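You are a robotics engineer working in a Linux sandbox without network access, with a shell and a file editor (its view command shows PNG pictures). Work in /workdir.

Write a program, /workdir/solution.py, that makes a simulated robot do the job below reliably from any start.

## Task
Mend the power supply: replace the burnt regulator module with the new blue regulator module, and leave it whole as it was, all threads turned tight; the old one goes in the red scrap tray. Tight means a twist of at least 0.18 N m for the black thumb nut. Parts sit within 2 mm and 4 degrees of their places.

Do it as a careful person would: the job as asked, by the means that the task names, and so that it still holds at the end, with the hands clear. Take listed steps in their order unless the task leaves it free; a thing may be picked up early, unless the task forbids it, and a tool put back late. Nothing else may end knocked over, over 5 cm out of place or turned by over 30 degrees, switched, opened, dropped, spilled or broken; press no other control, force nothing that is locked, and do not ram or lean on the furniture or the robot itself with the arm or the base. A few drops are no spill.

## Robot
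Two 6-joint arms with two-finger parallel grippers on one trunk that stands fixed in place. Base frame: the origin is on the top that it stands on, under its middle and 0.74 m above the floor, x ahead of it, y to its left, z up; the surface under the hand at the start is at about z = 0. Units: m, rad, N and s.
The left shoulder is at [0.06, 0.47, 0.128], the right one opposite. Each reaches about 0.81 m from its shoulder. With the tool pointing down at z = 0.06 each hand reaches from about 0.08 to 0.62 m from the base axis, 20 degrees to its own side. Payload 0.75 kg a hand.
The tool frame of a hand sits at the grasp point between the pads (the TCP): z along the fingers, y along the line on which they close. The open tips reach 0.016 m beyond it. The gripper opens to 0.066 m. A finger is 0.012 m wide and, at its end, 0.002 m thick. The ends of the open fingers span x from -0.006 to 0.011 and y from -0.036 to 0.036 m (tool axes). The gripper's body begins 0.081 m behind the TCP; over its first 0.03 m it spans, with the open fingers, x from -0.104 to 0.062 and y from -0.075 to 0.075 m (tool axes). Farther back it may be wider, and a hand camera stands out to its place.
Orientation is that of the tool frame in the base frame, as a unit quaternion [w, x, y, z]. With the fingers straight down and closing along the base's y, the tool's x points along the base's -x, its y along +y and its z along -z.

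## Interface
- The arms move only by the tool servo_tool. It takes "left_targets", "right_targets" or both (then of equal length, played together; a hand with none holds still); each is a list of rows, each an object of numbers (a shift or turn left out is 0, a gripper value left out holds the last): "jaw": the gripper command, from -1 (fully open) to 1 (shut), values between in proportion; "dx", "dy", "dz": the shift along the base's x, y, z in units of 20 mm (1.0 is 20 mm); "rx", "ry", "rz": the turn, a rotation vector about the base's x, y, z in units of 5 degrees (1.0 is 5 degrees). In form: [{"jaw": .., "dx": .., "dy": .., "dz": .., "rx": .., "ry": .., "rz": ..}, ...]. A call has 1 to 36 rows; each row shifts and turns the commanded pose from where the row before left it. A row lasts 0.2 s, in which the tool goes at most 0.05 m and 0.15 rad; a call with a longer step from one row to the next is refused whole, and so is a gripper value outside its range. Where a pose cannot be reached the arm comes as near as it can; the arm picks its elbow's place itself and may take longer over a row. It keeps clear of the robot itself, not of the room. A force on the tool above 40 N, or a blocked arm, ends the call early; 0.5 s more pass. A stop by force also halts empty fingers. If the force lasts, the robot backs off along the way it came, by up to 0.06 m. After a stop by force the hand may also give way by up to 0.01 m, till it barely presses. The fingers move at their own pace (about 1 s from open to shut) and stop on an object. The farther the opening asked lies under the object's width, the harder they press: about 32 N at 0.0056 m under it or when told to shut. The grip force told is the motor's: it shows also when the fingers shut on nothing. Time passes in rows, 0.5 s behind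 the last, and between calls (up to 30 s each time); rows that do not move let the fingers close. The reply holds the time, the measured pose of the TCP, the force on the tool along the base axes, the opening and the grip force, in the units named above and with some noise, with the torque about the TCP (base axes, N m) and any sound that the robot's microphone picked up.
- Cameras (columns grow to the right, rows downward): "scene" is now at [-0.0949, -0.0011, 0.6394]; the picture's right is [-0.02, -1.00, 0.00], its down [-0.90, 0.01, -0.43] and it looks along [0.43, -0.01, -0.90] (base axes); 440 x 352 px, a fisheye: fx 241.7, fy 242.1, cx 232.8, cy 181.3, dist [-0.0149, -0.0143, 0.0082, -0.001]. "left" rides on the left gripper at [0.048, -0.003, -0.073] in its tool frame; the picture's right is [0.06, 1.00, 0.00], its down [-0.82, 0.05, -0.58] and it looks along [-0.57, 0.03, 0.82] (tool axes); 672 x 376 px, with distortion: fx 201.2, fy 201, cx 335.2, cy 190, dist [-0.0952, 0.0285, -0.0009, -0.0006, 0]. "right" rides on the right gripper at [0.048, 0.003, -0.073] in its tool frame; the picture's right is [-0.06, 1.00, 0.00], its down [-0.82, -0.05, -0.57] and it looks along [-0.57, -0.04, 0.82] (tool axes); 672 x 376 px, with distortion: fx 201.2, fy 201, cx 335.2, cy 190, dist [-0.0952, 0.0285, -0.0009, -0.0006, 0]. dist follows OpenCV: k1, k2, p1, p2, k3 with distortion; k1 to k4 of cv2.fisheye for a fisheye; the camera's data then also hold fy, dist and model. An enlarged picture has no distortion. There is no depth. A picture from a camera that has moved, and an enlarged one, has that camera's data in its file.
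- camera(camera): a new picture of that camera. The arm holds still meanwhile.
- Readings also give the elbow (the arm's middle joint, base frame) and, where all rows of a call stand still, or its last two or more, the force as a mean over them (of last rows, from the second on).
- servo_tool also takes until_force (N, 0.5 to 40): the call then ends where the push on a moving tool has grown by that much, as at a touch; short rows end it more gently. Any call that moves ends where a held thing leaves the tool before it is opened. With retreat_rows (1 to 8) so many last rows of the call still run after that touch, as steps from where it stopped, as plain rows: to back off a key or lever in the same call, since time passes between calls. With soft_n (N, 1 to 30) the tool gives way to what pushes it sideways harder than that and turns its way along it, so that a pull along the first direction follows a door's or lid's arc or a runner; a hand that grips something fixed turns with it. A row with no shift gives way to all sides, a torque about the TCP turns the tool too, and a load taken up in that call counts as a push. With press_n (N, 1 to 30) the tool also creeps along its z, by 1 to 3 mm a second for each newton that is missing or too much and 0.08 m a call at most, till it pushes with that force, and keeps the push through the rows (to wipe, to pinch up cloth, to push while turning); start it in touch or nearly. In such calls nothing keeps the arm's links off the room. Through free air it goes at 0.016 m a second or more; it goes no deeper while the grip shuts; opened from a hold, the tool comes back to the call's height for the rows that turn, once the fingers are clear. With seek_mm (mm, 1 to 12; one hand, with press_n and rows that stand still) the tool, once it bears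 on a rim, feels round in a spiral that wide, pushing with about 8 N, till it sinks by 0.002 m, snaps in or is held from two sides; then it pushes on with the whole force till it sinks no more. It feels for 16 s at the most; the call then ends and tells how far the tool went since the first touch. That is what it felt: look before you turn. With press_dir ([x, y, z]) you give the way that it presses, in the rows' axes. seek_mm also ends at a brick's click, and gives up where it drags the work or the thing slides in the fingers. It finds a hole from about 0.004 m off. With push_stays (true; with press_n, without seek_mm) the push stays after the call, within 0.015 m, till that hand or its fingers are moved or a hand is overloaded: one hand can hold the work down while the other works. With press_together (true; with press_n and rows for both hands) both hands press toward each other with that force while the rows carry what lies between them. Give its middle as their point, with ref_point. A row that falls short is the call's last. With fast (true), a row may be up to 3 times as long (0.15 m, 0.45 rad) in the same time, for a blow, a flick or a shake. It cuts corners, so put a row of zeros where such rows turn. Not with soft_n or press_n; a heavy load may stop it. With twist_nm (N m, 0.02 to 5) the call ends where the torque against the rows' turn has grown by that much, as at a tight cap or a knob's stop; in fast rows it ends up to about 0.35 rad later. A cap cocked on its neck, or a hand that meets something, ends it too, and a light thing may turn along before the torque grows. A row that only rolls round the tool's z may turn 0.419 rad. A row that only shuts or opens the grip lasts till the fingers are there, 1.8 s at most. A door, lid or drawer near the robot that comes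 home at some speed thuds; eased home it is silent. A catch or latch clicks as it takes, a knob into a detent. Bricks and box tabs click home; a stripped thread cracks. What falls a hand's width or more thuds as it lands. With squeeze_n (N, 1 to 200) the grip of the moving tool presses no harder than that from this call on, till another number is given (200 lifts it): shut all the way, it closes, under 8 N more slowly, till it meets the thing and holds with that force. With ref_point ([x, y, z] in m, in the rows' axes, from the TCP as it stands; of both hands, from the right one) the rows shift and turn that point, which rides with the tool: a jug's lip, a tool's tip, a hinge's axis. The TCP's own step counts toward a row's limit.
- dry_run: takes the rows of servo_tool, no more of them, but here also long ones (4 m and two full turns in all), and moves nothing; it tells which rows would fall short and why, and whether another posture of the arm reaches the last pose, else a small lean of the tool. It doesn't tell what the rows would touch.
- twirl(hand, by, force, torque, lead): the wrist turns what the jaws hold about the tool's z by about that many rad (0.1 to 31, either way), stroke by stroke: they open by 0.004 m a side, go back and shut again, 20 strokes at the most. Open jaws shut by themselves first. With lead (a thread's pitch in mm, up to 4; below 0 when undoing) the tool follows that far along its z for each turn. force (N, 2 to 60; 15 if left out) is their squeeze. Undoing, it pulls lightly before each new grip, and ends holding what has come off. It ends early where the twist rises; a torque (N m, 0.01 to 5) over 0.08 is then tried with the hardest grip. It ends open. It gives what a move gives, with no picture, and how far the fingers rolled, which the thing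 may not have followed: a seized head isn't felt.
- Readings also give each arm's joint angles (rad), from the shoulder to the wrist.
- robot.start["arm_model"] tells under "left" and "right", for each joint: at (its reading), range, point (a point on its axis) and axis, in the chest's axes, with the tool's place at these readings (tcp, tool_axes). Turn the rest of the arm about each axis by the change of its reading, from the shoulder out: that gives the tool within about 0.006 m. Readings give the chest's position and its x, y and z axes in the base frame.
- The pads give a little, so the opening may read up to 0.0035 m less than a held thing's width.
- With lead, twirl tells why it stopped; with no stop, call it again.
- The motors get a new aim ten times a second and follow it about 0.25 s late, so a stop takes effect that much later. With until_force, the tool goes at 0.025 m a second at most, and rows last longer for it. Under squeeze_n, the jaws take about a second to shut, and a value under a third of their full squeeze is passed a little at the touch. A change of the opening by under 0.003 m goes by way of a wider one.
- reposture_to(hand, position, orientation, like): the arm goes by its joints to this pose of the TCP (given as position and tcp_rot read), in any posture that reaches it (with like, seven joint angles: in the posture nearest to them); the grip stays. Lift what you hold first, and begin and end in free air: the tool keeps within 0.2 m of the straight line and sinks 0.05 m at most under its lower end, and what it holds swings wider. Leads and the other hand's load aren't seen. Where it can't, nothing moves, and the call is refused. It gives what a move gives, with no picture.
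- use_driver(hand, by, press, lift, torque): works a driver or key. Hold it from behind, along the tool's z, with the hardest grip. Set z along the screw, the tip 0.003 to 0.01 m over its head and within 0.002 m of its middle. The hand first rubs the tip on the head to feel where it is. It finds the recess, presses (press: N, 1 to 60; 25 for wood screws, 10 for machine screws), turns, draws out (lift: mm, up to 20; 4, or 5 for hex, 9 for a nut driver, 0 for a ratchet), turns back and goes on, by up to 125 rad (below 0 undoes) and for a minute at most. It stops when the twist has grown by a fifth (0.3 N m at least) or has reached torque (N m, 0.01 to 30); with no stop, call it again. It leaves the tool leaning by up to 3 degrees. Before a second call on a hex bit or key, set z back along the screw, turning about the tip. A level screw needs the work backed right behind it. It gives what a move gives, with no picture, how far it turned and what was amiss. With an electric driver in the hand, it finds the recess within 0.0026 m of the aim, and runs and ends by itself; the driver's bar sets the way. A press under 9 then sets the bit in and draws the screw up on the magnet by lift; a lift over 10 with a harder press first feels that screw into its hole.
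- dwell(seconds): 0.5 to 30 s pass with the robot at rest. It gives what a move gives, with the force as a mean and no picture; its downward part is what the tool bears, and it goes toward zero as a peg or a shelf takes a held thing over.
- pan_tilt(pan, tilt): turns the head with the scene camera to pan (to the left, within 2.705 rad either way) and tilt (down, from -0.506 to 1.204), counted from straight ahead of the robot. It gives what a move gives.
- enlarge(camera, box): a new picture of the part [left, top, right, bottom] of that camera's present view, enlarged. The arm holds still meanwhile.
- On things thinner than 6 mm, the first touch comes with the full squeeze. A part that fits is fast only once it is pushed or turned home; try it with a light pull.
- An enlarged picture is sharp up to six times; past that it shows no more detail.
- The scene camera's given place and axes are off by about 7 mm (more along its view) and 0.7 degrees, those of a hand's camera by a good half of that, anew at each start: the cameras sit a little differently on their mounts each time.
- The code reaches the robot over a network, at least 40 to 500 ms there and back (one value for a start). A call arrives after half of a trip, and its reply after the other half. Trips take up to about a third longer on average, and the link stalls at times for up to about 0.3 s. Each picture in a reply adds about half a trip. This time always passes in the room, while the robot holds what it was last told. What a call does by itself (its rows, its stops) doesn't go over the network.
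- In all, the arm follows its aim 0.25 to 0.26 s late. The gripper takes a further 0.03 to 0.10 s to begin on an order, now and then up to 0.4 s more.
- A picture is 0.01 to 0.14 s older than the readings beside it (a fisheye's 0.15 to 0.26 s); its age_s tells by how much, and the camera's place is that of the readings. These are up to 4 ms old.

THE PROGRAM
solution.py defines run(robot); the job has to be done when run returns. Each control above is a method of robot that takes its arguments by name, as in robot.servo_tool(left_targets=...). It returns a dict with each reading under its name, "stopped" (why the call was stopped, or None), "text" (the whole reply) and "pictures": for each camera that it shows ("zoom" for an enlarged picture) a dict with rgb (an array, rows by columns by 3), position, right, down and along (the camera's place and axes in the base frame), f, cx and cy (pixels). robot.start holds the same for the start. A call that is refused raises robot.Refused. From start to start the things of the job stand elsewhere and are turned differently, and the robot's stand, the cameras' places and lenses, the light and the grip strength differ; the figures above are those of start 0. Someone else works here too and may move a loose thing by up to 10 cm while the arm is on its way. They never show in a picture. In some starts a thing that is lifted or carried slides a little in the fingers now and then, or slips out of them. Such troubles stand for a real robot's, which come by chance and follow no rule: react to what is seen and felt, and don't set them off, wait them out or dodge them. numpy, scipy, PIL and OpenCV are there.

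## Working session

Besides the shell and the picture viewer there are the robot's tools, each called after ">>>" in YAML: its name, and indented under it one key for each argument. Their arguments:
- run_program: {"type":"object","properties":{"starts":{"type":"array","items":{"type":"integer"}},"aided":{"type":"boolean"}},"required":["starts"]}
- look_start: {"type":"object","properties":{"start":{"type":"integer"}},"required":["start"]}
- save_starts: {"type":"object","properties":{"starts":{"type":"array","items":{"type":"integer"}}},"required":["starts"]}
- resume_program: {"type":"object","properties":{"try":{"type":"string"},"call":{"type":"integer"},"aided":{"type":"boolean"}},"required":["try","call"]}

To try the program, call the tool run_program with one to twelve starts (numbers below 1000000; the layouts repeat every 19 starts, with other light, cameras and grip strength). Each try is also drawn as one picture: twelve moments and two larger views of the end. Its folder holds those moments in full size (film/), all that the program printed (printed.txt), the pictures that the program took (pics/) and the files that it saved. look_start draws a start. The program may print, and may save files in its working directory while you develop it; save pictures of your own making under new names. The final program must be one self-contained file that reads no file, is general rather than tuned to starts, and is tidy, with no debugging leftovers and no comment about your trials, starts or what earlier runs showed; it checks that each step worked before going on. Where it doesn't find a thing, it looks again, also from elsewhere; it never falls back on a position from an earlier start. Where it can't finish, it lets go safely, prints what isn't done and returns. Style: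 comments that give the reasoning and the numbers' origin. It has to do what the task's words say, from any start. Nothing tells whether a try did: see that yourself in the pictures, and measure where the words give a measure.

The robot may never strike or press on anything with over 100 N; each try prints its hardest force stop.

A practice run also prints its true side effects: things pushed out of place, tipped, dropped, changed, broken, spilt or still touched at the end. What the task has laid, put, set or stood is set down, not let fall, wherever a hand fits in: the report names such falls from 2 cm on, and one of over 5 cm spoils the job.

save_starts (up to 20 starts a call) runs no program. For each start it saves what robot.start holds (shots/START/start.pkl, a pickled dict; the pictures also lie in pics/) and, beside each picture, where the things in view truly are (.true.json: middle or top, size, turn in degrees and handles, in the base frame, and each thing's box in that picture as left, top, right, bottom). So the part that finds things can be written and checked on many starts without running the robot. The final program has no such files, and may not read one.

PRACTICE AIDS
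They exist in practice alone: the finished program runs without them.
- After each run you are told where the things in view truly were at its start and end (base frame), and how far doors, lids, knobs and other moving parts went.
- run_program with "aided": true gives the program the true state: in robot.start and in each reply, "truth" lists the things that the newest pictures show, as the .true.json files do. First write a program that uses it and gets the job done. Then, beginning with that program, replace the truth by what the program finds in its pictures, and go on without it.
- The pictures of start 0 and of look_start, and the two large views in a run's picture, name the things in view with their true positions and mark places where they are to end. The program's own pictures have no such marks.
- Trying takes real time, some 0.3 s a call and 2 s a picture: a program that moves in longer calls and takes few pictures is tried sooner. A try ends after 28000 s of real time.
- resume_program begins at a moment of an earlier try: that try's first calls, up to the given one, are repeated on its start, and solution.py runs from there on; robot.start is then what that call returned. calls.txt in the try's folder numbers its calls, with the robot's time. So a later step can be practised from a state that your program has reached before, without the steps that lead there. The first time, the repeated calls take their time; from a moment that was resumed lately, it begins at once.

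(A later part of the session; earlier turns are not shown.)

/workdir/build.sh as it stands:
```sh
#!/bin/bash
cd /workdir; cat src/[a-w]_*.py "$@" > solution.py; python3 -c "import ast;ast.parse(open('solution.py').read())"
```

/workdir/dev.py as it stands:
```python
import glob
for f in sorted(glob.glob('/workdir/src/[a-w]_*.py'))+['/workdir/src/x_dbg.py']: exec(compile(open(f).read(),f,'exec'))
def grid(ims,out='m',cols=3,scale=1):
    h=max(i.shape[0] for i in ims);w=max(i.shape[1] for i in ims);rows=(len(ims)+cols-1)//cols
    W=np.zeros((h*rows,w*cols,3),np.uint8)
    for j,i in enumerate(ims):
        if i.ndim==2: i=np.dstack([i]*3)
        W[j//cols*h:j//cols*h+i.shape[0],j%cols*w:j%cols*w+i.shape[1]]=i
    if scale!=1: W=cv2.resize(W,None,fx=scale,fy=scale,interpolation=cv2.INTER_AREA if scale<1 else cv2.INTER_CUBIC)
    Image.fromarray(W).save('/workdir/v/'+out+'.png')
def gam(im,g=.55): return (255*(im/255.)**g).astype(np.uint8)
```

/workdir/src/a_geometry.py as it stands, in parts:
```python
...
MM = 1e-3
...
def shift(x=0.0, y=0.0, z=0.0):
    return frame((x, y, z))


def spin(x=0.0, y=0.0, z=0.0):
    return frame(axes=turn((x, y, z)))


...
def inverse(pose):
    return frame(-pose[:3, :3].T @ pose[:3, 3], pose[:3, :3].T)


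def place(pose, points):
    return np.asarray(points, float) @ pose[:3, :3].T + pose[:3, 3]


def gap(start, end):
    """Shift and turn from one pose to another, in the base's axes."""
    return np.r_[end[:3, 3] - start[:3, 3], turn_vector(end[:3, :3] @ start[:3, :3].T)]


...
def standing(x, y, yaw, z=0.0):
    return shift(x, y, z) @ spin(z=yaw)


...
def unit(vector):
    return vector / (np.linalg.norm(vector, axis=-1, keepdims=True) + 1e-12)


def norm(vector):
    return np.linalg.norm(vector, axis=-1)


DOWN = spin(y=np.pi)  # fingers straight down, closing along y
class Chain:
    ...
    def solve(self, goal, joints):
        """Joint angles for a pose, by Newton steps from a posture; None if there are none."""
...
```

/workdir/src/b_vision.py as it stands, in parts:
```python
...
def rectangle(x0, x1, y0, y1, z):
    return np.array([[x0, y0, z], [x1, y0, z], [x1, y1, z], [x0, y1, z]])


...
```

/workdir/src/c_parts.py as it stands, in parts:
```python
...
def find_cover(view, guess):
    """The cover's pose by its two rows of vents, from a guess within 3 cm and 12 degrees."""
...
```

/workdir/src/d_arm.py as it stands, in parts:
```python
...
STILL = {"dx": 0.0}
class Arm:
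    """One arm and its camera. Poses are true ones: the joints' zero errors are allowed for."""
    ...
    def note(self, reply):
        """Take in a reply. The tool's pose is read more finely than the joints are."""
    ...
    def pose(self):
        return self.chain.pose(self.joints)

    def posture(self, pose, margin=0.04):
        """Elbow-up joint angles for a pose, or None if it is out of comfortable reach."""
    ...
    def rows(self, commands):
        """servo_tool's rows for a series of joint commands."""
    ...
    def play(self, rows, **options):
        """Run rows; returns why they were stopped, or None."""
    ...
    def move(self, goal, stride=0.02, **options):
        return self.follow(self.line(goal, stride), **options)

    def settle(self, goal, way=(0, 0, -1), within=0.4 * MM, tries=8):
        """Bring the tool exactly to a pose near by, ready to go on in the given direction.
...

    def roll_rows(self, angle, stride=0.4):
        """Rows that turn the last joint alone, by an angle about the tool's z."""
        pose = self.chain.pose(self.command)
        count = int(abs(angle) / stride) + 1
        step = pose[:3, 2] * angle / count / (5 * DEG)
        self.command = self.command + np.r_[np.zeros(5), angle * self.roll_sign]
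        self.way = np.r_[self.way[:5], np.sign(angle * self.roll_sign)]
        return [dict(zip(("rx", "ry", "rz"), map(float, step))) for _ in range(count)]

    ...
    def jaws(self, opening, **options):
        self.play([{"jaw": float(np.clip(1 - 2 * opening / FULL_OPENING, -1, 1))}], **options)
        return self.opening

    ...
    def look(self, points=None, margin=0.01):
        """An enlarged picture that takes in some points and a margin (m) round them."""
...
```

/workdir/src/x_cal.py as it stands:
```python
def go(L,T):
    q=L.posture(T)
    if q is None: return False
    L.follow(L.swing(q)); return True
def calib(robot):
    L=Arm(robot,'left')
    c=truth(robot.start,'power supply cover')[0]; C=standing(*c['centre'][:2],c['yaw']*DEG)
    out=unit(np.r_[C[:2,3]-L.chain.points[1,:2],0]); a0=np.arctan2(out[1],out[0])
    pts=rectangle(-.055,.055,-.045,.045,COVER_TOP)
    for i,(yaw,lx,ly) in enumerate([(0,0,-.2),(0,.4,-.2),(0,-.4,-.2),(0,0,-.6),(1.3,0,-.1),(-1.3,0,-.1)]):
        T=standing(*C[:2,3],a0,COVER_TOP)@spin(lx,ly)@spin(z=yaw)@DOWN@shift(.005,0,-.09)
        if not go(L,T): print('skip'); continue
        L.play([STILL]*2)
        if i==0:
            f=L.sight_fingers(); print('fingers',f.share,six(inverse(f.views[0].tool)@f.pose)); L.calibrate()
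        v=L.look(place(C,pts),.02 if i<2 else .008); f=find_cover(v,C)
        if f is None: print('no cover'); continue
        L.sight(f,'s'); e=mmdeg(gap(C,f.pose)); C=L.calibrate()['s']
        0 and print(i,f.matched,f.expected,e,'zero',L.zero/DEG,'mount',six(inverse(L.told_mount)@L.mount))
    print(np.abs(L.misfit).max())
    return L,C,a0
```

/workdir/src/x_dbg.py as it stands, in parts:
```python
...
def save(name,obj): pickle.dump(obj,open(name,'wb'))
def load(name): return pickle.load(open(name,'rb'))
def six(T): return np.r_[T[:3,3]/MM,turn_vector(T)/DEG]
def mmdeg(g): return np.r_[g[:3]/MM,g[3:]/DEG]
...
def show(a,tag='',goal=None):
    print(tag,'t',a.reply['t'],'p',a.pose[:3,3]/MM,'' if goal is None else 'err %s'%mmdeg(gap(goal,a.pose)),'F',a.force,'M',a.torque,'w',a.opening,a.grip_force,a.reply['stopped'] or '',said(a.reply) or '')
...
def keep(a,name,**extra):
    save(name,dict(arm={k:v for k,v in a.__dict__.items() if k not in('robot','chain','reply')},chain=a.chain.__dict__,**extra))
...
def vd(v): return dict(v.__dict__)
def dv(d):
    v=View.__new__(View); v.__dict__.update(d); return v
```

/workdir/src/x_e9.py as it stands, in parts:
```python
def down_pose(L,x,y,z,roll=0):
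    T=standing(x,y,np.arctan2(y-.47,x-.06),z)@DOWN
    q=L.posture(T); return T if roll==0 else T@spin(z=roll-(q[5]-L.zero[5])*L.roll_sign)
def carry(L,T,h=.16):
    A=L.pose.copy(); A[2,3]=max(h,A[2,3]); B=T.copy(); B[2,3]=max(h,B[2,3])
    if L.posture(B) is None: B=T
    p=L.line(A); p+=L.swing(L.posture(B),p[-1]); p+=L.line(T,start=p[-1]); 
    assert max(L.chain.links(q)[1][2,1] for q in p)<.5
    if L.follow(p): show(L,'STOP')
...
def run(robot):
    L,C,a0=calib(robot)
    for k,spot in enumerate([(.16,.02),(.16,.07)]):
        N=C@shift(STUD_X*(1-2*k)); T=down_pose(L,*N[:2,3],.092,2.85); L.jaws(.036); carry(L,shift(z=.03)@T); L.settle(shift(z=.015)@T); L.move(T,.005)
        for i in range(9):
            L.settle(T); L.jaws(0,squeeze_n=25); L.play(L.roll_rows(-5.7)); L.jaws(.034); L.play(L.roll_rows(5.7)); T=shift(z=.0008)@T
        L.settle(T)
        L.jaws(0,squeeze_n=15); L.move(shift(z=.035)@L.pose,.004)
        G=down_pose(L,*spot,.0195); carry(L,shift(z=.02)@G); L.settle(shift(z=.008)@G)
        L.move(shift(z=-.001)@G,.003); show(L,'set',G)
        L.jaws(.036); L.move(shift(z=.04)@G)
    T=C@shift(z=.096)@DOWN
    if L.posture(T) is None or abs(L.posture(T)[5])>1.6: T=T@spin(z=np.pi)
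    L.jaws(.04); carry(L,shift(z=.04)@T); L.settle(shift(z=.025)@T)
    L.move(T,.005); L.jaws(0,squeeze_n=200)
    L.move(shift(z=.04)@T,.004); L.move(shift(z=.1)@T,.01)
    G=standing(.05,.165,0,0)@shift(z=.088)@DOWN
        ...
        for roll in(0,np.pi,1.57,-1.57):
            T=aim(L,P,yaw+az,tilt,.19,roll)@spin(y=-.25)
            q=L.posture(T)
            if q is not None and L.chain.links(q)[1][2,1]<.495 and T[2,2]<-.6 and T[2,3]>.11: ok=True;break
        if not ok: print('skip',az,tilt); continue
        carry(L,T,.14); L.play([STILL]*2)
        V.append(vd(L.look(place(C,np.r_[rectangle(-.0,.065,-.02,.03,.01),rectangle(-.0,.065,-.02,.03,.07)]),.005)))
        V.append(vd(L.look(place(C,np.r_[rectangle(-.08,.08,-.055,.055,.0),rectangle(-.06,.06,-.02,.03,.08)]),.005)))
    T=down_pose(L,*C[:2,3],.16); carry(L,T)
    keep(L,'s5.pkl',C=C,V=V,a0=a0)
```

```bash
cd /workdir && python3 - <<'E'
s=open('src/x_e9.py').read()
a=s.index("        for i in range(9):"); b=s.index("        G=down_pose(L,*spot")
s=s[:a]+'''        L.settle(T); show(L,'settled',T)
        for i in range(8):
            L.jaws(0,squeeze_n=25); e0=mmdeg(gap(T,L.pose))[:3]; L.play(L.roll_rows(-5.7)); e1=mmdeg(gap(T,L.pose))[:3]; w=L.opening
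            if i==7: break
            L.jaws(.034); L.play(L.roll_rows(5.7))
            v=L.look(place(C,rectangle(-.055,.055,-.045,.045,.073))); f=find_cover(v,C); W.append(vd(v))
            print(i,e0,e1,mmdeg(gap(T,L.pose))[:3],w,f and mmdeg(gap(C,f.pose)))
        L.move(shift(z=.035)@L.pose,.004); show(L,'up',T)
'''+s[b:]
s=s.replace("    L,C,a0=calib(robot)\n","    L,C,a0=calib(robot); W=[]\n").replace("    T=down_pose(L,*C[:2,3],.16); carry(L,T)\n","    go(L,down_pose(L,*C[:2,3],.16))\n").replace("V=V,a0=a0","V=V,W=W,a0=a0")
open('src/x_e9.py','w').write(s)
E
./build.sh src/x_dbg.py src/x_cal.py src/x_e9.py
```

```text
(no output)
```

>>> run_program:
  starts: [8]
  aided: true

```text
start 8: the program crashed; ended at 342 s after 161 calls; force stops 0; side effects: none; picture: runs/014_start8/film.png
truly, at the start (base frame, m): power supply chassis middle [0.324, 0.06, 0.042], turned -80.0 degrees; power supply cover middle [0.324, 0.06, 0.053], turned -80.0 degrees; blue regulator module middle [0.199, 0.243, 0.01], turned -176.0 degrees; black thumb nut middle [0.314, 0.117, 0.079], turned -80.0 degrees; black thumb nut middle [0.333, 0.003, 0.079], turned -80.0 degrees; red scrap tray top [0.4, 0.259, 0.004], turned 128.0 degrees; holding bar middle [0.34, -0.423, 0.018], turned -90.0 degrees; pink bar rest middle [0.34, -0.423, 0.007], turned -90.0 degrees; red scrap tray middle [0.4, 0.259, 0.014], turned -52.0 degrees; pink module holder middle [0.285, 0.265, 0.011], turned -90.0 degrees; computer leaflet middle [0.614, -0.298, 0.133], turned -90.0 degrees; power supply leaflet middle [0.638, 0.165, 0.133], turned -99.0 degrees; green blade fuse middle [0.452, -0.172, 0.024], turned -90.0 degrees; program card middle [0.394, -0.127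, 0.044], turned -90.0 degrees; sound card middle [0.362, -0.127, 0.044], turned -90.0 degrees; processor card middle [0.33, -0.127, 0.044], turned -90.0 degrees
truly, at the end (base frame, m): power supply chassis middle [0.323, 0.062, 0.042], turned -80.0 degrees; power supply cover middle [0.052, 0.163, 0.044], turned 0.0 degrees; blue regulator module middle [0.199, 0.243, 0.01], turned -176.0 degrees; black thumb nut middle [0.162, 0.073, 0.007], turned 81.0 degrees; black thumb nut middle [0.157, 0.021, 0.007], turned 125.0 degrees; burnt regulator module middle [0.332, 0.036, 0.041], turned -80.0 degrees; red scrap tray top [0.4, 0.259, 0.004], turned 128.0 degrees; spacer sleeve middle [0.452, -0.078, 0.046], turned 90.0 degrees; program card middle [0.394, -0.127, 0.044], turned -90.0 degrees; sound card middle [0.362, -0.127, 0.044], turned -90.0 degrees; processor card middle [0.33, -0.127, 0.044], turned -90.0 degrees; spacer sleeve middle [0.452, -0.124, 0.046], turned 90.0 degrees; serial card middle [0.298, -0.127, 0.044], turned -90.0 degrees; holding bar middle [0.34, -0.423, 0.018], turned -90.0 degrees; pink card holder middle [0.315, -0.127, 0.018], turned -90.0 degrees; pink bar rest middle [0.34, -0.423, 0.007], turned -90.0 degrees
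 2.09 -1.56] [-0.45  0.51 -2.18] 0.0226 [ 0.9  -1.8  -0.46 -0.23  0.34  0.02]
5 [-1.3   0.9  -1.84] [-0.08  1.89 -1.39] [ 0.07  0.67 -1.69] 0.0241 [ 0.94 -1.77 -0.09 -0.24  0.32 -0.06]
6 [-1.19  0.6  -1.94] [-0.28  2.29 -1.66] [-0.79  0.29 -1.62] 0.0226 [ 0.71 -2.04 -0.24 -0.24  0.32 -0.01]
up t 133.5 p [332.45   8.98 135.73] err [ -0.5    2.78  43.73   1.24  -0.28 -33.5 ] F [-5.4  9.  -3.5] M [-0.12 -0.05 -0.03] w 0.0227 20.8  
set t 148.9 p [160.02  20.25  20.45] err [ 0.02  0.25  0.95  0.03 -0.01 -0.06] F [ 1.1 -1.6  2.5] M [ 0.16  0.03 -0.01] w 0.0227 20.4  
settled t 172.6 p [313.51 120.8   91.54] err [-0.04  0.24 -0.46  0.    0.01 -0.16] F [-1.6  0.2  1.3] M [-0.08 -0.04  0.02] w 0.0358 0.0  
0 [-1.27 -0.35 -1.3 ] [-1.    0.11 -0.94] [ 0.28  3.04 -2.76] 0.024 [-0.38 -2.21  0.21 -0.17 -0.12 -0.11]
1 [-3.64  1.35 -3.12] [-1.82  2.73 -2.59] [ 0.59  3.07 -3.04] 0.0241 [-0.18 -1.58  0.04 -0.18 -0.22 -0.2 ]
2 [-3.14  1.04 -3.04] [-1.61  2.52 -2.69] [ 0.02  2.79 -2.9 ] 0.0242 [-0.28 -1.7   0.12 -0.18 -0.22 -0.16]
3 [-3.14  1.45 -2.93] [-1.63  2.73 -2.6 ] [-0.24  2.28 -3.09] 0.0224 [-0.06 -1.55  0.05 -0.19 -0.22 -0.3 ]
4 [-2.97  1.16 -3.16] [-1.84  2.82 -2.61] [-0.5   2.91 -2.87] 0.0225 [-0.54 -1.48  0.11 -0.19 -0.23 -0.05]
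5 [-3.23  1.56 -2.91] [-1.71  3.02 -2.28] [ 0.25  2.52 -2.77] 0.0223 [-0.43 -1.64  0.29 -0.17 -0.21 -0.08]
6 [-2.64  1.15 -2.93] [-1.24  2.33 -2.52] [-0.13  3.02 -2.98] 0.0224 [-0.04 -1.48  0.1  -0.18 -0.18 -0.32]
up t 254.3 p [308.54 129.52 116.86] err [ -5.01   8.96  24.86   2.13   1.58 -33.13] F [ 0.  -0.7 -2.9] M [-0.11 -0.07  0.  ] w 0.0208 22.2  
set t 272.7 p [159.58  71.13  18.5 ] err [-0.42  1.13 -1.    0.18  0.13  0.06] F [0.2 0.  1.7] M [ 0.13  0.03 -0.02] w 0.0208 23.0  
cover down t 309.4 p [ 52.18 163.86  87.31] err [ 2.18 -1.14 -0.69 -0.06 -0.8   0.31] F [ 1.8 -0.4  4.5] M [ 0.12  0.18 -0.02] w 0.0135 32.8  
skip 3.14 0.5
Traceback (most recent call last):
  File "solution.py", line 693, in run
    carry(L,T,.14); L.play([STILL]*2)
    ~~~~~^^^^^^^^^
  File "solution.py", line 652, in carry
    p=L.line(A); p+=L.swing(L.posture(B),p[-1]); p+=L.line(T,start=p[-1]);
  File "solution.py", line 470, in line
    raise Trouble("a pose on the way is out of reach")
<run_path>.Trouble: a pose on the way is out of reach
```

```bash
cd /workdir && python3 - <<'E'
s=open('src/d_arm.py').read()
s=s.replace('''    def roll_rows(''','''    def relax(self):
        """Put each command in the middle of its friction band, so that the arm does not creep."""
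        self.way = np.zeros(6)
        return self.rows([self.reading + self.leads.mean(0)])

    def roll_rows(''')
open('src/d_arm.py','w').write(s)
s=open('src/x_e9.py').read()
s=s.replace("L.settle(T); show(L,'settled',T)","L.settle(T); print(L.leads*1e3); L.play(L.relax()+[STILL]); show(L,'settled',T)")
s=s.replace("        carry(L,T,.14); L.play","        L.move(shift(z=.03)@L.pose) if L.pose[2,3]<.135 and L.posture(shift(z=.03)@L.pose) is not None else 0\n        go(L,down_pose(L,*C[:2,3],.17)); go(L,T); L.play")
s=s.replace("    V=[]\n","    V=[]; keep(L,'s4.pkl',C=C,a0=a0)\n")
open('src/x_e9.py','w').write(s)
E
./build.sh src/x_dbg.py src/x_cal.py src/x_e9.py
```

```text
(no output)
```

>>> run_program:
  starts: [8]
  aided: true

```text
start 8: the program ran to its end; ended at 432 s after 202 calls; force stops 0; side effects: none; picture: runs/015_start8/film.png
truly, at the start (base frame, m): power supply chassis middle [0.324, 0.06, 0.042], turned -80.0 degrees; power supply cover middle [0.324, 0.06, 0.053], turned -80.0 degrees; blue regulator module middle [0.199, 0.243, 0.01], turned -176.0 degrees; black thumb nut middle [0.314, 0.117, 0.079], turned -80.0 degrees; black thumb nut middle [0.333, 0.003, 0.079], turned -80.0 degrees; red scrap tray top [0.4, 0.259, 0.004], turned 128.0 degrees; holding bar middle [0.34, -0.423, 0.018], turned -90.0 degrees; pink bar rest middle [0.34, -0.423, 0.007], turned -90.0 degrees; red scrap tray middle [0.4, 0.259, 0.014], turned -52.0 degrees; pink module holder middle [0.285, 0.265, 0.011], turned -90.0 degrees; computer leaflet middle [0.614, -0.298, 0.133], turned -90.0 degrees; power supply leaflet middle [0.638, 0.165, 0.133], turned -99.0 degrees; green blade fuse middle [0.452, -0.172, 0.024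], turned -90.0 degrees; program card middle [0.394, -0.127, 0.044], turned -90.0 degrees; sound card middle [0.362, -0.127, 0.044], turned -90.0 degrees; processor card middle [0.33, -0.127, 0.044], turned -90.0 degrees
truly, at the end (base frame, m): power supply chassis middle [0.322, 0.063, 0.042], turned -80.0 degrees; power supply cover middle [0.05, 0.162, 0.044], turned 0.0 degrees; blue regulator module middle [0.199, 0.243, 0.01], turned -176.0 degrees; black thumb nut middle [0.159, 0.072, 0.007], turned 82.0 degrees; black thumb nut middle [0.16, 0.019, 0.007], turned -53.0 degrees; burnt regulator module middle [0.331, 0.037, 0.041], turned -80.0 degrees; red scrap tray top [0.4, 0.259, 0.004], turned 128.0 degrees; holding bar middle [0.34, -0.423, 0.018], turned -90.0 degrees; processor card middle [0.33, -0.127, 0.044], turned -90.0 degrees; pink bar rest middle [0.34, -0.423, 0.007], turned -90.0 degrees; serial card middle [0.298, -0.127, 0.044], turned -90.0 degrees; spacer sleeve middle [0.452, -0.078, 0.046], turned 90.0 degrees; sound card middle [0.362, -0.127, 0.044], turned -90.0 degrees; video card middle [0.266, -0.127, 0.044], turned -90.0 degrees; program card middle [0.394, -0.127, 0.044], turned -90.0 degrees; memory card middle [0.234, -0.127, 0.044], turned -90.0 degrees
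4 -0.24 -0.  ] F [-5.1  9.1 -2.2] M [-0.14  0.   -0.03] w 0.0359 0.0  
0 [0.16 0.17 4.36] [0.01 0.25 4.83] [ 1.15 -0.77  4.76] 0.0237 [ 0.12 -0.74 -0.05 -0.15  0.4   0.07]
1 [ 0.76 -0.23  4.94] [ 0.42 -0.66  5.22] [ 1.32 -0.17  5.01] 0.0225 [ 0.23 -0.77 -0.09 -0.21  0.43  0.07]
2 [ 0.86 -0.33  5.04] [ 0.41 -0.25  5.33] [ 0.94 -0.27  4.51] 0.0226 [ 0.27 -0.79 -0.16 -0.2   0.37  0.06]
3 [0.46 0.27 4.44] [ 0.6  -0.46  4.9 ] [ 1.2  -0.21  4.68] 0.0226 [ 0.48 -0.96 -0.37 -0.21  0.4   0.07]
4 [0.26 0.17 4.64] [0.2  0.44 5.  ] [ 1.52 -0.57  4.44] 0.0237 [ 0.59 -0.99 -0.33 -0.17  0.31  0.04]
5 [0.66 0.07 4.54] [ 0.7  -0.65  5.28] [ 1.34 -0.61  4.38] 0.0228 [ 0.55 -1.09 -0.28 -0.2   0.34  0.05]
6 [ 0.66 -0.13  4.54] [ 0.51 -0.15  4.93] [ 0.81 -0.56  4.8 ] 0.0242 [ 0.36 -0.87 -0.12 -0.21  0.3   0.07]
up t 141.6 p [334.92   6.95 138.98] err [  1.84   0.45  46.98   1.33  -1.17 -33.66] F [-4.2  8.7 -3.8] M [-0.11 -0.08  0.03] w 0.0229 21.4  
set t 159.5 p [160.21  20.48  19.51] err [ 0.21  0.48  0.01  0.23 -0.03  0.1 ] F [-0.1  0.9  2.1] M [0.09 0.03 0.01] w 0.0229 21.5  
[[ -2.27 -24.13  14.41   0.41 -40.83  -4.97]
 [  6.26  -8.46  27.58   4.33  -2.42   3.3 ]]
settled t 182.5 p [312.24 122.65  91.93] err [-1.31  1.8  -0.07  0.49  0.21 -0.07] F [ 0.7 -1.2 -0.4] M [-0.11 -0.1   0.01] w 0.0358 0.2  
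0 [-2.6   1.5  -0.06] [-1.75  2.46  0.58] [-2.38  2.78  1.72] 0.0242 [ 0.12 -1.1  -0.36 -0.21 -0.09 -0.31]
1 [-4.26  2.5   1.96] [-1.77  2.36  2.14] [-2.75  2.97  1.44] 0.0228 [ 0.17 -0.99 -0.15 -0.17 -0.06 -0.33]
2 [-3.46  1.99  1.65] [-1.74  2.76  2.57] [-2.67  3.21  1.95] 0.0229 [ 0.04 -0.65 -0.28 -0.22 -0.09 -0.21]
3 [-3.68  2.3   1.74] [-2.41  3.77  2.73] [-2.68  2.92  2.1 ] 0.0226 [ 0.15 -0.86 -0.1  -0.16 -0.16 -0.19]
4 [-4.54  2.5   2.28] [-2.51  3.97  2.63] [-2.31  2.91  2.18] 0.0225 [-0.15 -0.8  -0.14 -0.18 -0.08 -0.31]
5 [-4.26  2.7   2.26] [-2.64  4.68  2.53] [-2.49  2.65  1.91] 0.0226 [-0.13 -0.56 -0.08 -0.18 -0.12 -0.3 ]
6 [-4.56  2.9   2.06] [-2.46  4.28  2.19] [-3.   3.1  1.7] 0.0225 [-0.25 -0.55 -0.02 -0.17 -0.08 -0.31]
up t 264.2 p [307.82 130.34 120.58] err [ -5.73   9.5   28.58   2.82   1.98 -33.6 ] F [ 0.8  0.6 -3.5] M [-0.11 -0.02 -0.02] w 0.0225 22.8  
set t 284.6 p [159.64  69.97  19.01] err [-0.36 -0.03 -0.49 -0.03  0.17  0.05] F [-0.2 -0.1  2.9] M [ 0.11  0.02 -0.05] w 0.0225 22.1  
cover down t 324.0 p [ 50.31 163.28  94.58] err [ 0.31 -1.72  6.58 -0.67 -0.02 -0.05] F [ 1.9  4.8 25.4] M [ 0.51  0.06 -0.09] w 0.0137 32.9  
skip 3.14 0.5
skip -2.3 0.6
```

```bash
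cd /workdir && head -22 runs/015_start8/printed.txt | cut -c1-170
```

```text
fingers 0.9347826086956522 [ 1.35 -0.72 -2.71  0.13  0.08  0.19]
1.9232924815256571
[[  1.75 -19.1  -12.9    0.41 -49.55  -1.49]
 [  2.67 -25.66  42.57 -10.49   2.53   3.3 ]]
settled t 61.3 p [334.33   7.28  95.45] err [ 1.24  0.78  3.45  0.44 -0.24 -0.  ] F [-5.1  9.1 -2.2] M [-0.14  0.   -0.03] w 0.0359 0.0  
0 [0.16 0.17 4.36] [0.01 0.25 4.83] [ 1.15 -0.77  4.76] 0.0237 [ 0.12 -0.74 -0.05 -0.15  0.4   0.07]
1 [ 0.76 -0.23  4.94] [ 0.42 -0.66  5.22] [ 1.32 -0.17  5.01] 0.0225 [ 0.23 -0.77 -0.09 -0.21  0.43  0.07]
2 [ 0.86 -0.33  5.04] [ 0.41 -0.25  5.33] [ 0.94 -0.27  4.51] 0.0226 [ 0.27 -0.79 -0.16 -0.2   0.37  0.06]
3 [0.46 0.27 4.44] [ 0.6  -0.46  4.9 ] [ 1.2  -0.21  4.68] 0.0226 [ 0.48 -0.96 -0.37 -0.21  0.4   0.07]
4 [0.26 0.17 4.64] [0.2  0.44 5.  ] [ 1.52 -0.57  4.44] 0.0237 [ 0.59 -0.99 -0.33 -0.17  0.31  0.04]
5 [0.66 0.07 4.54] [ 0.7  -0.65  5.28] [ 1.34 -0.61  4.38] 0.0228 [ 0.55 -1.09 -0.28 -0.2   0.34  0.05]
6 [ 0.66 -0.13  4.54] [ 0.51 -0.15  4.93] [ 0.81 -0.56  4.8 ] 0.0242 [ 0.36 -0.87 -0.12 -0.21  0.3   0.07]
up t 141.6 p [334.92   6.95 138.98] err [  1.84   0.45  46.98   1.33  -1.17 -33.66] F [-4.2  8.7 -3.8] M [-0.11 -0.08  0.03] w 0.0229 21.4  
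set t 159.5 p [160.21  20.48  19.51] err [ 0.21  0.48  0.01  0.23 -0.03  0.1 ] F [-0.1  0.9  2.1] M [0.09 0.03 0.01] w 0.0229 21.5  
[[ -2.27 -24.13  14.41   0.41 -40.83  -4.97]
 [  6.26  -8.46  27.58   4.33  -2.42   3.3 ]]
settled t 182.5 p [312.24 122.65  91.93] err [-1.31  1.8  -0.07  0.49  0.21 -0.07] F [ 0.7 -1.2 -0.4] M [-0.11 -0.1   0.01] w 0.0358 0.2  
0 [-2.6   1.5  -0.06] [-1.75  2.46  0.58] [-2.38  2.78  1.72] 0.0242 [ 0.12 -1.1  -0.36 -0.21 -0.09 -0.31]
1 [-4.26  2.5   1.96] [-1.77  2.36  2.14] [-2.75  2.97  1.44] 0.0228 [ 0.17 -0.99 -0.15 -0.17 -0.06 -0.33]
2 [-3.46  1.99  1.65] [-1.74  2.76  2.57] [-2.67  3.21  1.95] 0.0229 [ 0.04 -0.65 -0.28 -0.22 -0.09 -0.21]
3 [-3.68  2.3   1.74] [-2.41  3.77  2.73] [-2.68  2.92  2.1 ] 0.0226 [ 0.15 -0.86 -0.1  -0.16 -0.16 -0.19]
4 [-4.54  2.5   2.28] [-2.51  3.97  2.63] [-2.31  2.91  2.18] 0.0225 [-0.15 -0.8  -0.14 -0.18 -0.08 -0.31]
```

```bash
cd /workdir && cat > t8.py <<'E'
from dev import *
d=load('runs/015_start8/s5.pkl'); V=[dv(v) for v in d['V']]
print(len(V))
grid([gam(v.rgb,.7) for v in V[0::2]],'m',3)
grid([gam(v.rgb,.7) for v in V[1::2]],'n',3)
E
python3 t8.py
```

```text
18
```

View /workdir/v/m.png

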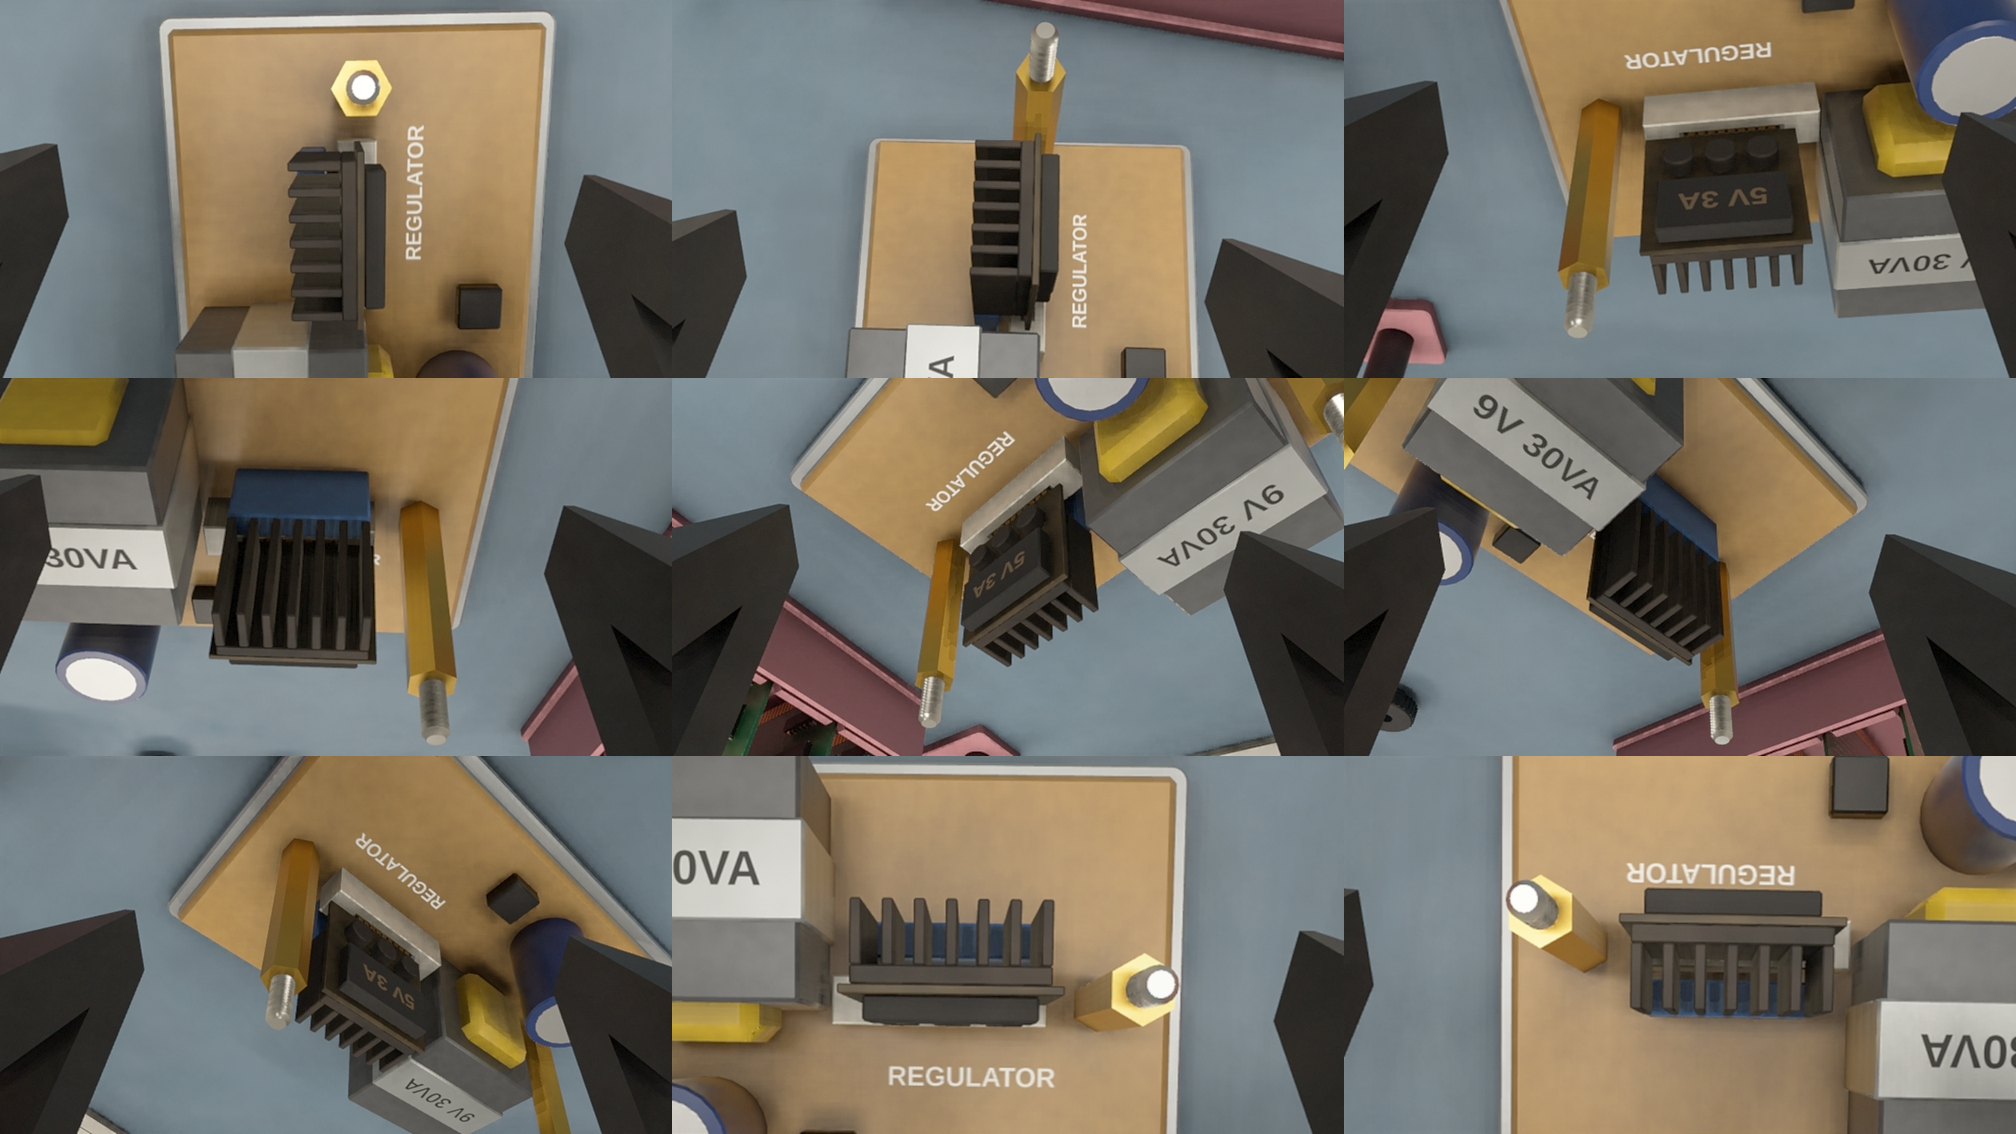

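View /workdir/v/n.png

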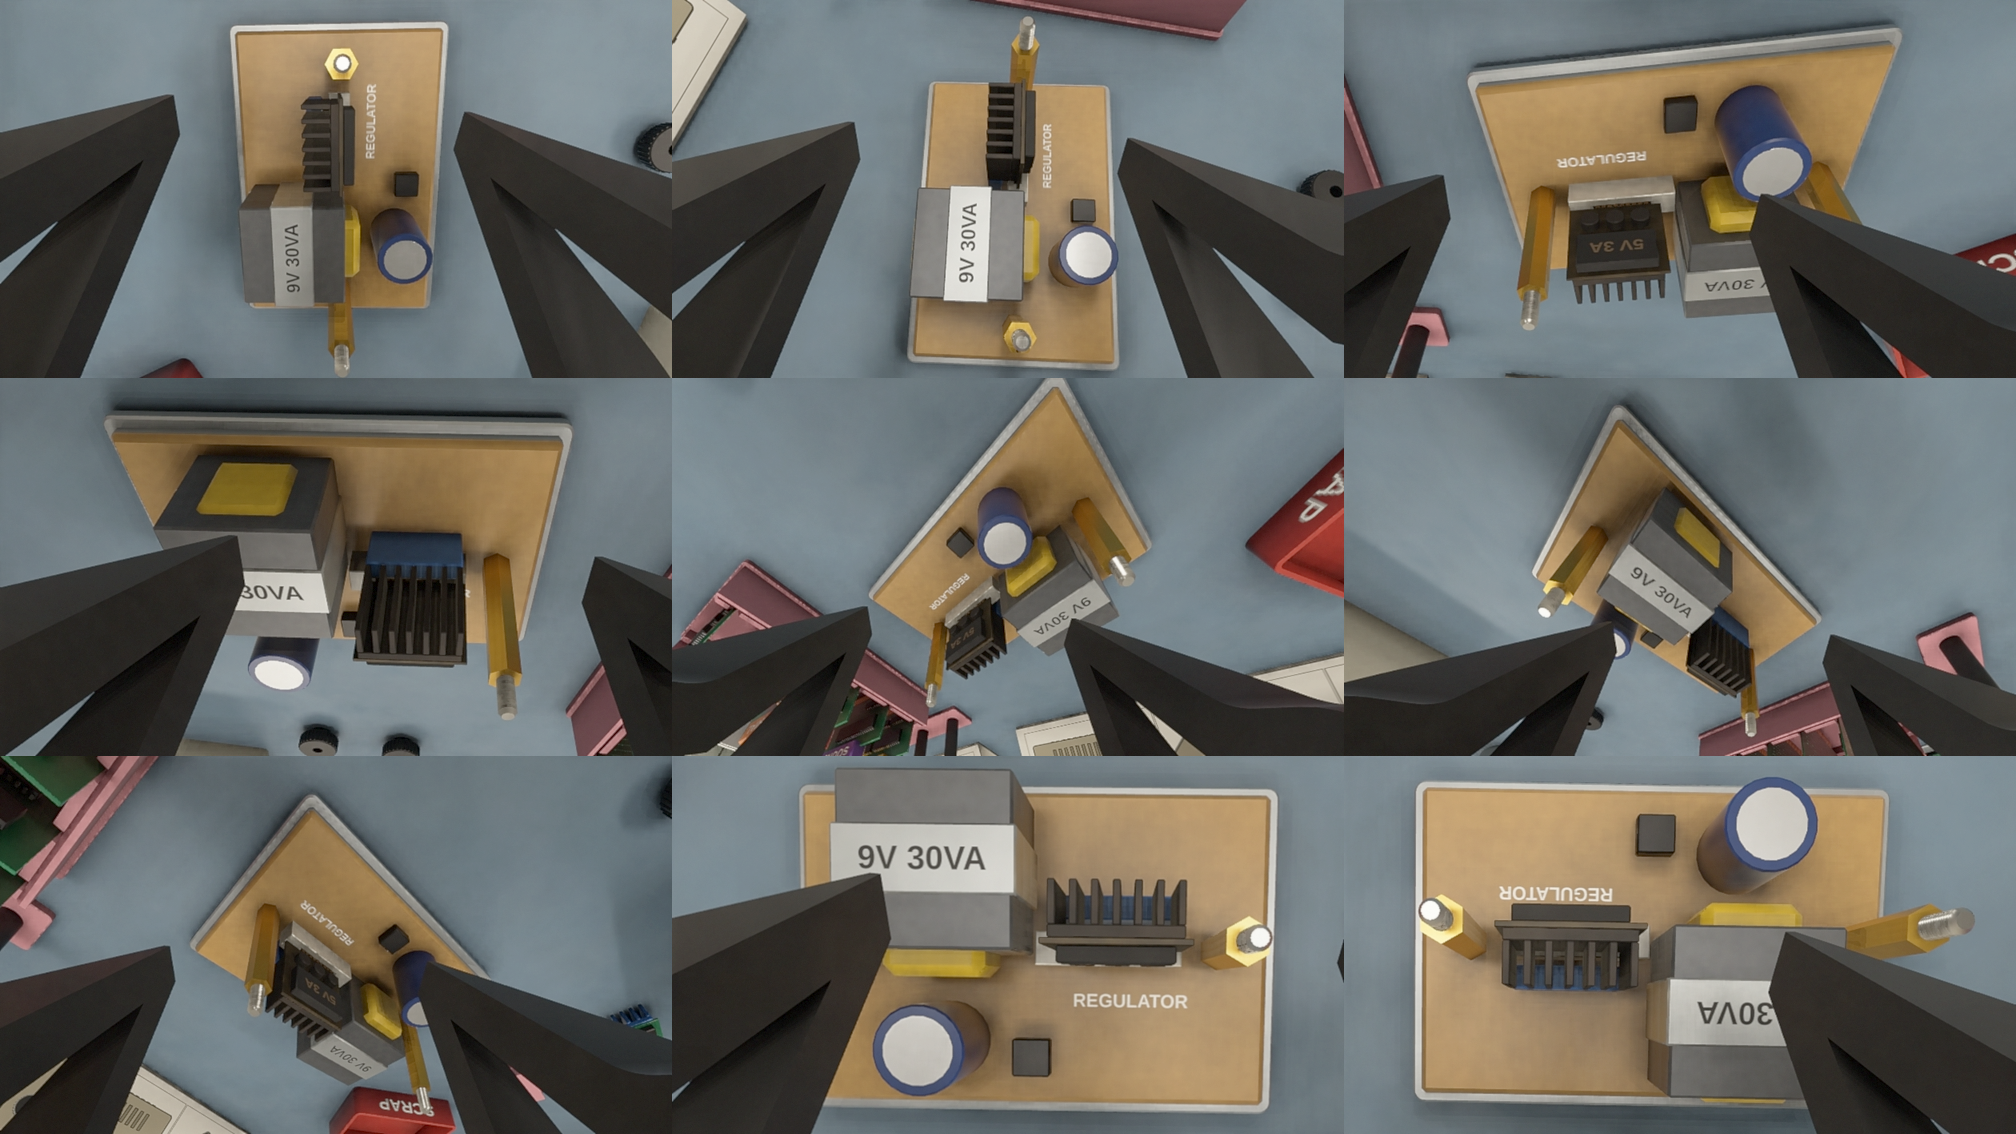

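```bash
cd /workdir && cat >> dev.py <<'E'
def tri(V,pts,F=np.eye(4),cols=3,w=672,h=378):
    "triangulate montage pixel coordinates; result in frame F (mm) and ray misses"
    A=np.zeros((3,3));b=np.zeros(3);R=[]
    for x,y in pts:
        v=V[int(y//h)*cols+int(x//w)]; r=unit(v.pose[:3,:3]@np.r_[(np.array([x%w,y%h])-v.centre)/v.f,1]); P=np.eye(3)-np.outer(r,r); A+=P;b+=P@v.eye;R.append((P,v.eye))
    p=np.linalg.solve(A,b); return place(inverse(F),p)/MM, round(max(norm(P@(p-e)) for P,e in R)/MM,2)
E
cat > t8.py <<'E'
from dev import *
d=load('runs/015_start8/s5.pkl'); V=[dv(v) for v in d['V']]; Z=V[0::2]; W=V[1::2]
C=d['C']
a=tri(Z,[(363,88),(1045,31),(1579,328),(435,738),(930,721),(1723,737),(279,1020),(1161,985),(1523,900)])
b=tri(W,[(343,368),(1021,343),(1128,579),(1545,611),(424,1110),(1964,922)])
print(a,b)
p,q=a[0]*MM,b[0]*MM
C=standing(*(p+q)[:2]/2,np.arctan2(*(p-q)[1::-1])); print(six(C),norm(p-q))
save('data/C15.pkl',C)
for n,S,pts in [
('board +x+y',W,[(237,31),(932,87),(563,437),(1813,621),(1271,795),(1424,1090)]),
('board +x-y',W,[(441,30),(1107,90),(1477,89),(878,597),(201,941),(1262,1103),(1427,791)]),
('board -x-y',W,[(1112,361),(1893,43),(1057,391),(1884,796)]),
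('trafo +x+y',W,[(918,187),(1012,770),(1685,316),(328,532),(1731,590)]),
('trafo +x-y',W,[(1025,190),(1011,947),(1682,245),(1686,642),(1672,928)]),
('trafo -x+y',W,[(912,298),(836,769),(154,528),(1645,523)]),
('label +x+y',W,[(951,186),(1014,823),(330,573),(1673,1041)]),
('label +x-y',W,[(992,188),(1012,892),(327,612),(1672,980)]),
('cap top',W,[(404,261),(1088,256),(1771,172),(279,673),(1004,545),(918,1048),(1770,824)]),
('chip top',W,[(407,184),(1083,210),(1680,115),(1031,1058),(1656,835)]),
('pcb +x front',Z,[(1064,995),(1620,914),(1641,255),(376,664)]),
('pcb -x front',Z,[(837,993),(1846,919),(1812,245),(209,659)]),
('chip top +x front',Z,[(1038,1022),(1646,889),(1657,232),(385,167)]),
('chip top -x front',Z,[(862,1021),(1821,893),(1793,223),(385,307)]),
('fin +x back',Z,[(1053,901),(1633,1012),(375,640),(1657,294)]),
('fin -x back',Z,[(850,897),(1832,1017),(212,636),(1804,284)]),
('socket top +x front',Z,[(1644,112),(1046,1027),(320,890)]),
('socket top -x front',Z,[(1819,100),(833,1023),(432,975)]),
('rest +x back top',Z,[(370,509),(1718,548)]),
('rest -x back top',Z,[(229,507),(1650,497)]),
('hex top centre',Z,[(361,88),(1145,990),(1545,912)]),
]: print(n,*tri(S,pts,C))
E
python3 t8.py
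```

```text
(array([332.09,   9.16,  83.1 ]), np.float64(0.52)) (array([311.97, 123.59,  82.41]), np.float64(1.46))
[322.03  66.37   0.     0.     0.   -80.03] 0.11618961223043124
board +x+y [74.24 48.99  8.02] 2.66
board +x-y [ 67.45 -39.46  42.35] 48.8
board -x-y [-72.91 -48.97  11.73] 1.14
trafo +x+y [ 0.5  43.22 52.07] 3.69
trafo +x-y [ 1.29 -0.53 50.94] 4.17
trafo -x+y [-45.93  42.19  52.89] 1.89
label +x+y [ 0.87 29.14 53.94] 2.27
label +x-y [ 0.05 12.28 54.09] 0.99
cap top [-25.91 -28.91  49.54] 0.94
chip top [  0.26 -34.39  18.16] 0.3
pcb +x front [45.99 -0.37 64.47] 0.39
pcb -x front [ 8.44 -0.29 64.83] 0.54
chip top +x front [42.04 -5.06 62.57] 0.71
chip top -x front [12.58 -5.2  63.02] 0.49
fin +x back [44.01 13.98 66.8 ] 1.94
fin -x back [10.56 14.04 66.98] 1.83
socket top +x front [47.42 -2.72 21.13] 4.66
socket top -x front [ 2.34 -4.1  25.52] 3.77
rest +x back top [44.17 13.6  25.9 ] 0.9
rest -x back top [11.37 18.47 34.25] 0.5
hex top centre [58.09  0.01 69.45] 0.7
```

```bash
cd /workdir
cat > src/x_e10.py <<'E'
def run(robot):
    L=Arm(robot,'left'); rng=np.random.default_rng(0); D=[]
    mid=np.array([0,-8,-9,0,1,0])*1e-3; b=np.array([3,16,9,3,5,3])*1e-3
    poses=[standing(.33,.04,-1.0,.16)@DOWN, standing(.33,.04,-1.4,.16)@spin(y=-.6)@DOWN, standing(.2,.2,-1.1,.16)@DOWN]
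    for n,T in enumerate(poses):
        go(L,T)
        for k in range(30):
            q0=L.reading; u=q0+mid+rng.choice([-1,1],6)*(b*rng.uniform(.3,1.3,6)+rng.uniform(0,.006,6))
            hold=[1,3][k%2]
            L.play(L.rows([u])+[STILL]*hold); q1=L.reading; F=np.r_[L.force,L.torque]
            L.play(L.rows([q1+mid])); q2=L.reading
            D.append((n,hold,q0,u,q1,q2,F))
        q0=L.reading; L.play(L.rows([q0+mid+.7*b])); 
        for t in range(3): print(n,'creep',(L.reading-q0)*1e3); L.note(robot.dwell(seconds=5))
    save('id.pkl',D)
    go(L,standing(.25,.1,0,.3)@DOWN@spin(z=1.57)); robot.pan_tilt(pan=.25,tilt=.7); robot.camera(camera='scene'); robot.enlarge(camera='scene',box=[160,100,320,260])
    keep(L,'a.pkl')
E
./build.sh src/x_dbg.py src/x_cal.py src/x_e10.py
```

```text
(no output)
```

>>> run_program:
  starts: [8]
  aided: true

```text
start 8: the program ran to its end; ended at 269 s after 199 calls; force stops 0; side effects: none; picture: runs/016_start8/film.png
truly, at the start (base frame, m): power supply chassis middle [0.324, 0.06, 0.042], turned -80.0 degrees; power supply cover middle [0.324, 0.06, 0.053], turned -80.0 degrees; blue regulator module middle [0.199, 0.243, 0.01], turned -176.0 degrees; black thumb nut middle [0.314, 0.117, 0.079], turned -80.0 degrees; black thumb nut middle [0.333, 0.003, 0.079], turned -80.0 degrees; red scrap tray top [0.4, 0.259, 0.004], turned 128.0 degrees; holding bar middle [0.34, -0.423, 0.018], turned -90.0 degrees; pink bar rest middle [0.34, -0.423, 0.007], turned -90.0 degrees; red scrap tray middle [0.4, 0.259, 0.014], turned -52.0 degrees; pink module holder middle [0.285, 0.265, 0.011], turned -90.0 degrees; computer leaflet middle [0.614, -0.298, 0.133], turned -90.0 degrees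; power supply leaflet middle [0.638, 0.165, 0.133], turned -99.0 degrees; green blade fuse middle [0.452, -0.172, 0.024], turned -90.0 degrees; program card middle [0.394, -0.127, 0.044], turned -90.0 degrees; sound card middle [0.362, -0.127, 0.044], turned -90.0 degrees; processor card middle [0.33, -0.127, 0.044], turned -90.0 degrees
truly, at the end (base frame, m): power supply chassis middle [0.324, 0.06, 0.042], turned -80.0 degrees; power supply cover middle [0.324, 0.06, 0.053], turned -80.0 degrees; blue regulator module middle [0.199, 0.243, 0.01], turned -176.0 degrees; black thumb nut middle [0.314, 0.117, 0.079], turned -80.0 degrees; black thumb nut middle [0.333, 0.003, 0.079], turned -80.0 degrees; red scrap tray top [0.4, 0.259, 0.004], turned 128.0 degrees; holding bar middle [0.34, -0.423, 0.018], turned -90.0 degrees; pink bar rest middle [0.34, -0.423, 0.007], turned -90.0 degrees; computer leaflet middle [0.614, -0.298, 0.133], turned -90.0 degrees; video card middle [0.266, -0.127, 0.044], turned -90.0 degrees; pink module holder middle [0.285, 0.265, 0.011], turned -90.0 degrees; memory card middle [0.234, -0.127, 0.044], turned -90.0 degrees; serial card middle [0.298, -0.127, 0.044], turned -90.0 degrees; processor card middle [0.33, -0.127, 0.044], turned -90.0 degrees; green blade fuse middle [0.452, -0.172, 0.024], turned -90.0 degrees; sound card middle [0.362, -0.127, 0.044], turned -90.0 degrees
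0 creep [ 0.17 -0.46  9.98  6.53 -5.59 -1.  ]
0 creep [-0.92  0.35 12.27  8.38 -4.88 -0.88]
0 creep [-1.17  0.94 13.1   9.23 -4.34 -1.37]
1 creep [-0.44  1.07 -1.71 10.34  4.91  1.36]
1 creep [-0.27 -0.64  4.38 11.32  0.96  0.3 ]
1 creep [-0.52  1.92  2.28 10.78  4.41  1.71]
2 creep [ 0.22  0.09 -2.43  3.07  4.08  6.52]
2 creep [-1.56  1.48 -6.81  5.91  6.75  3.57]
2 creep [-1.64  2.64 -9.7   6.01  8.44  4.  ]
```

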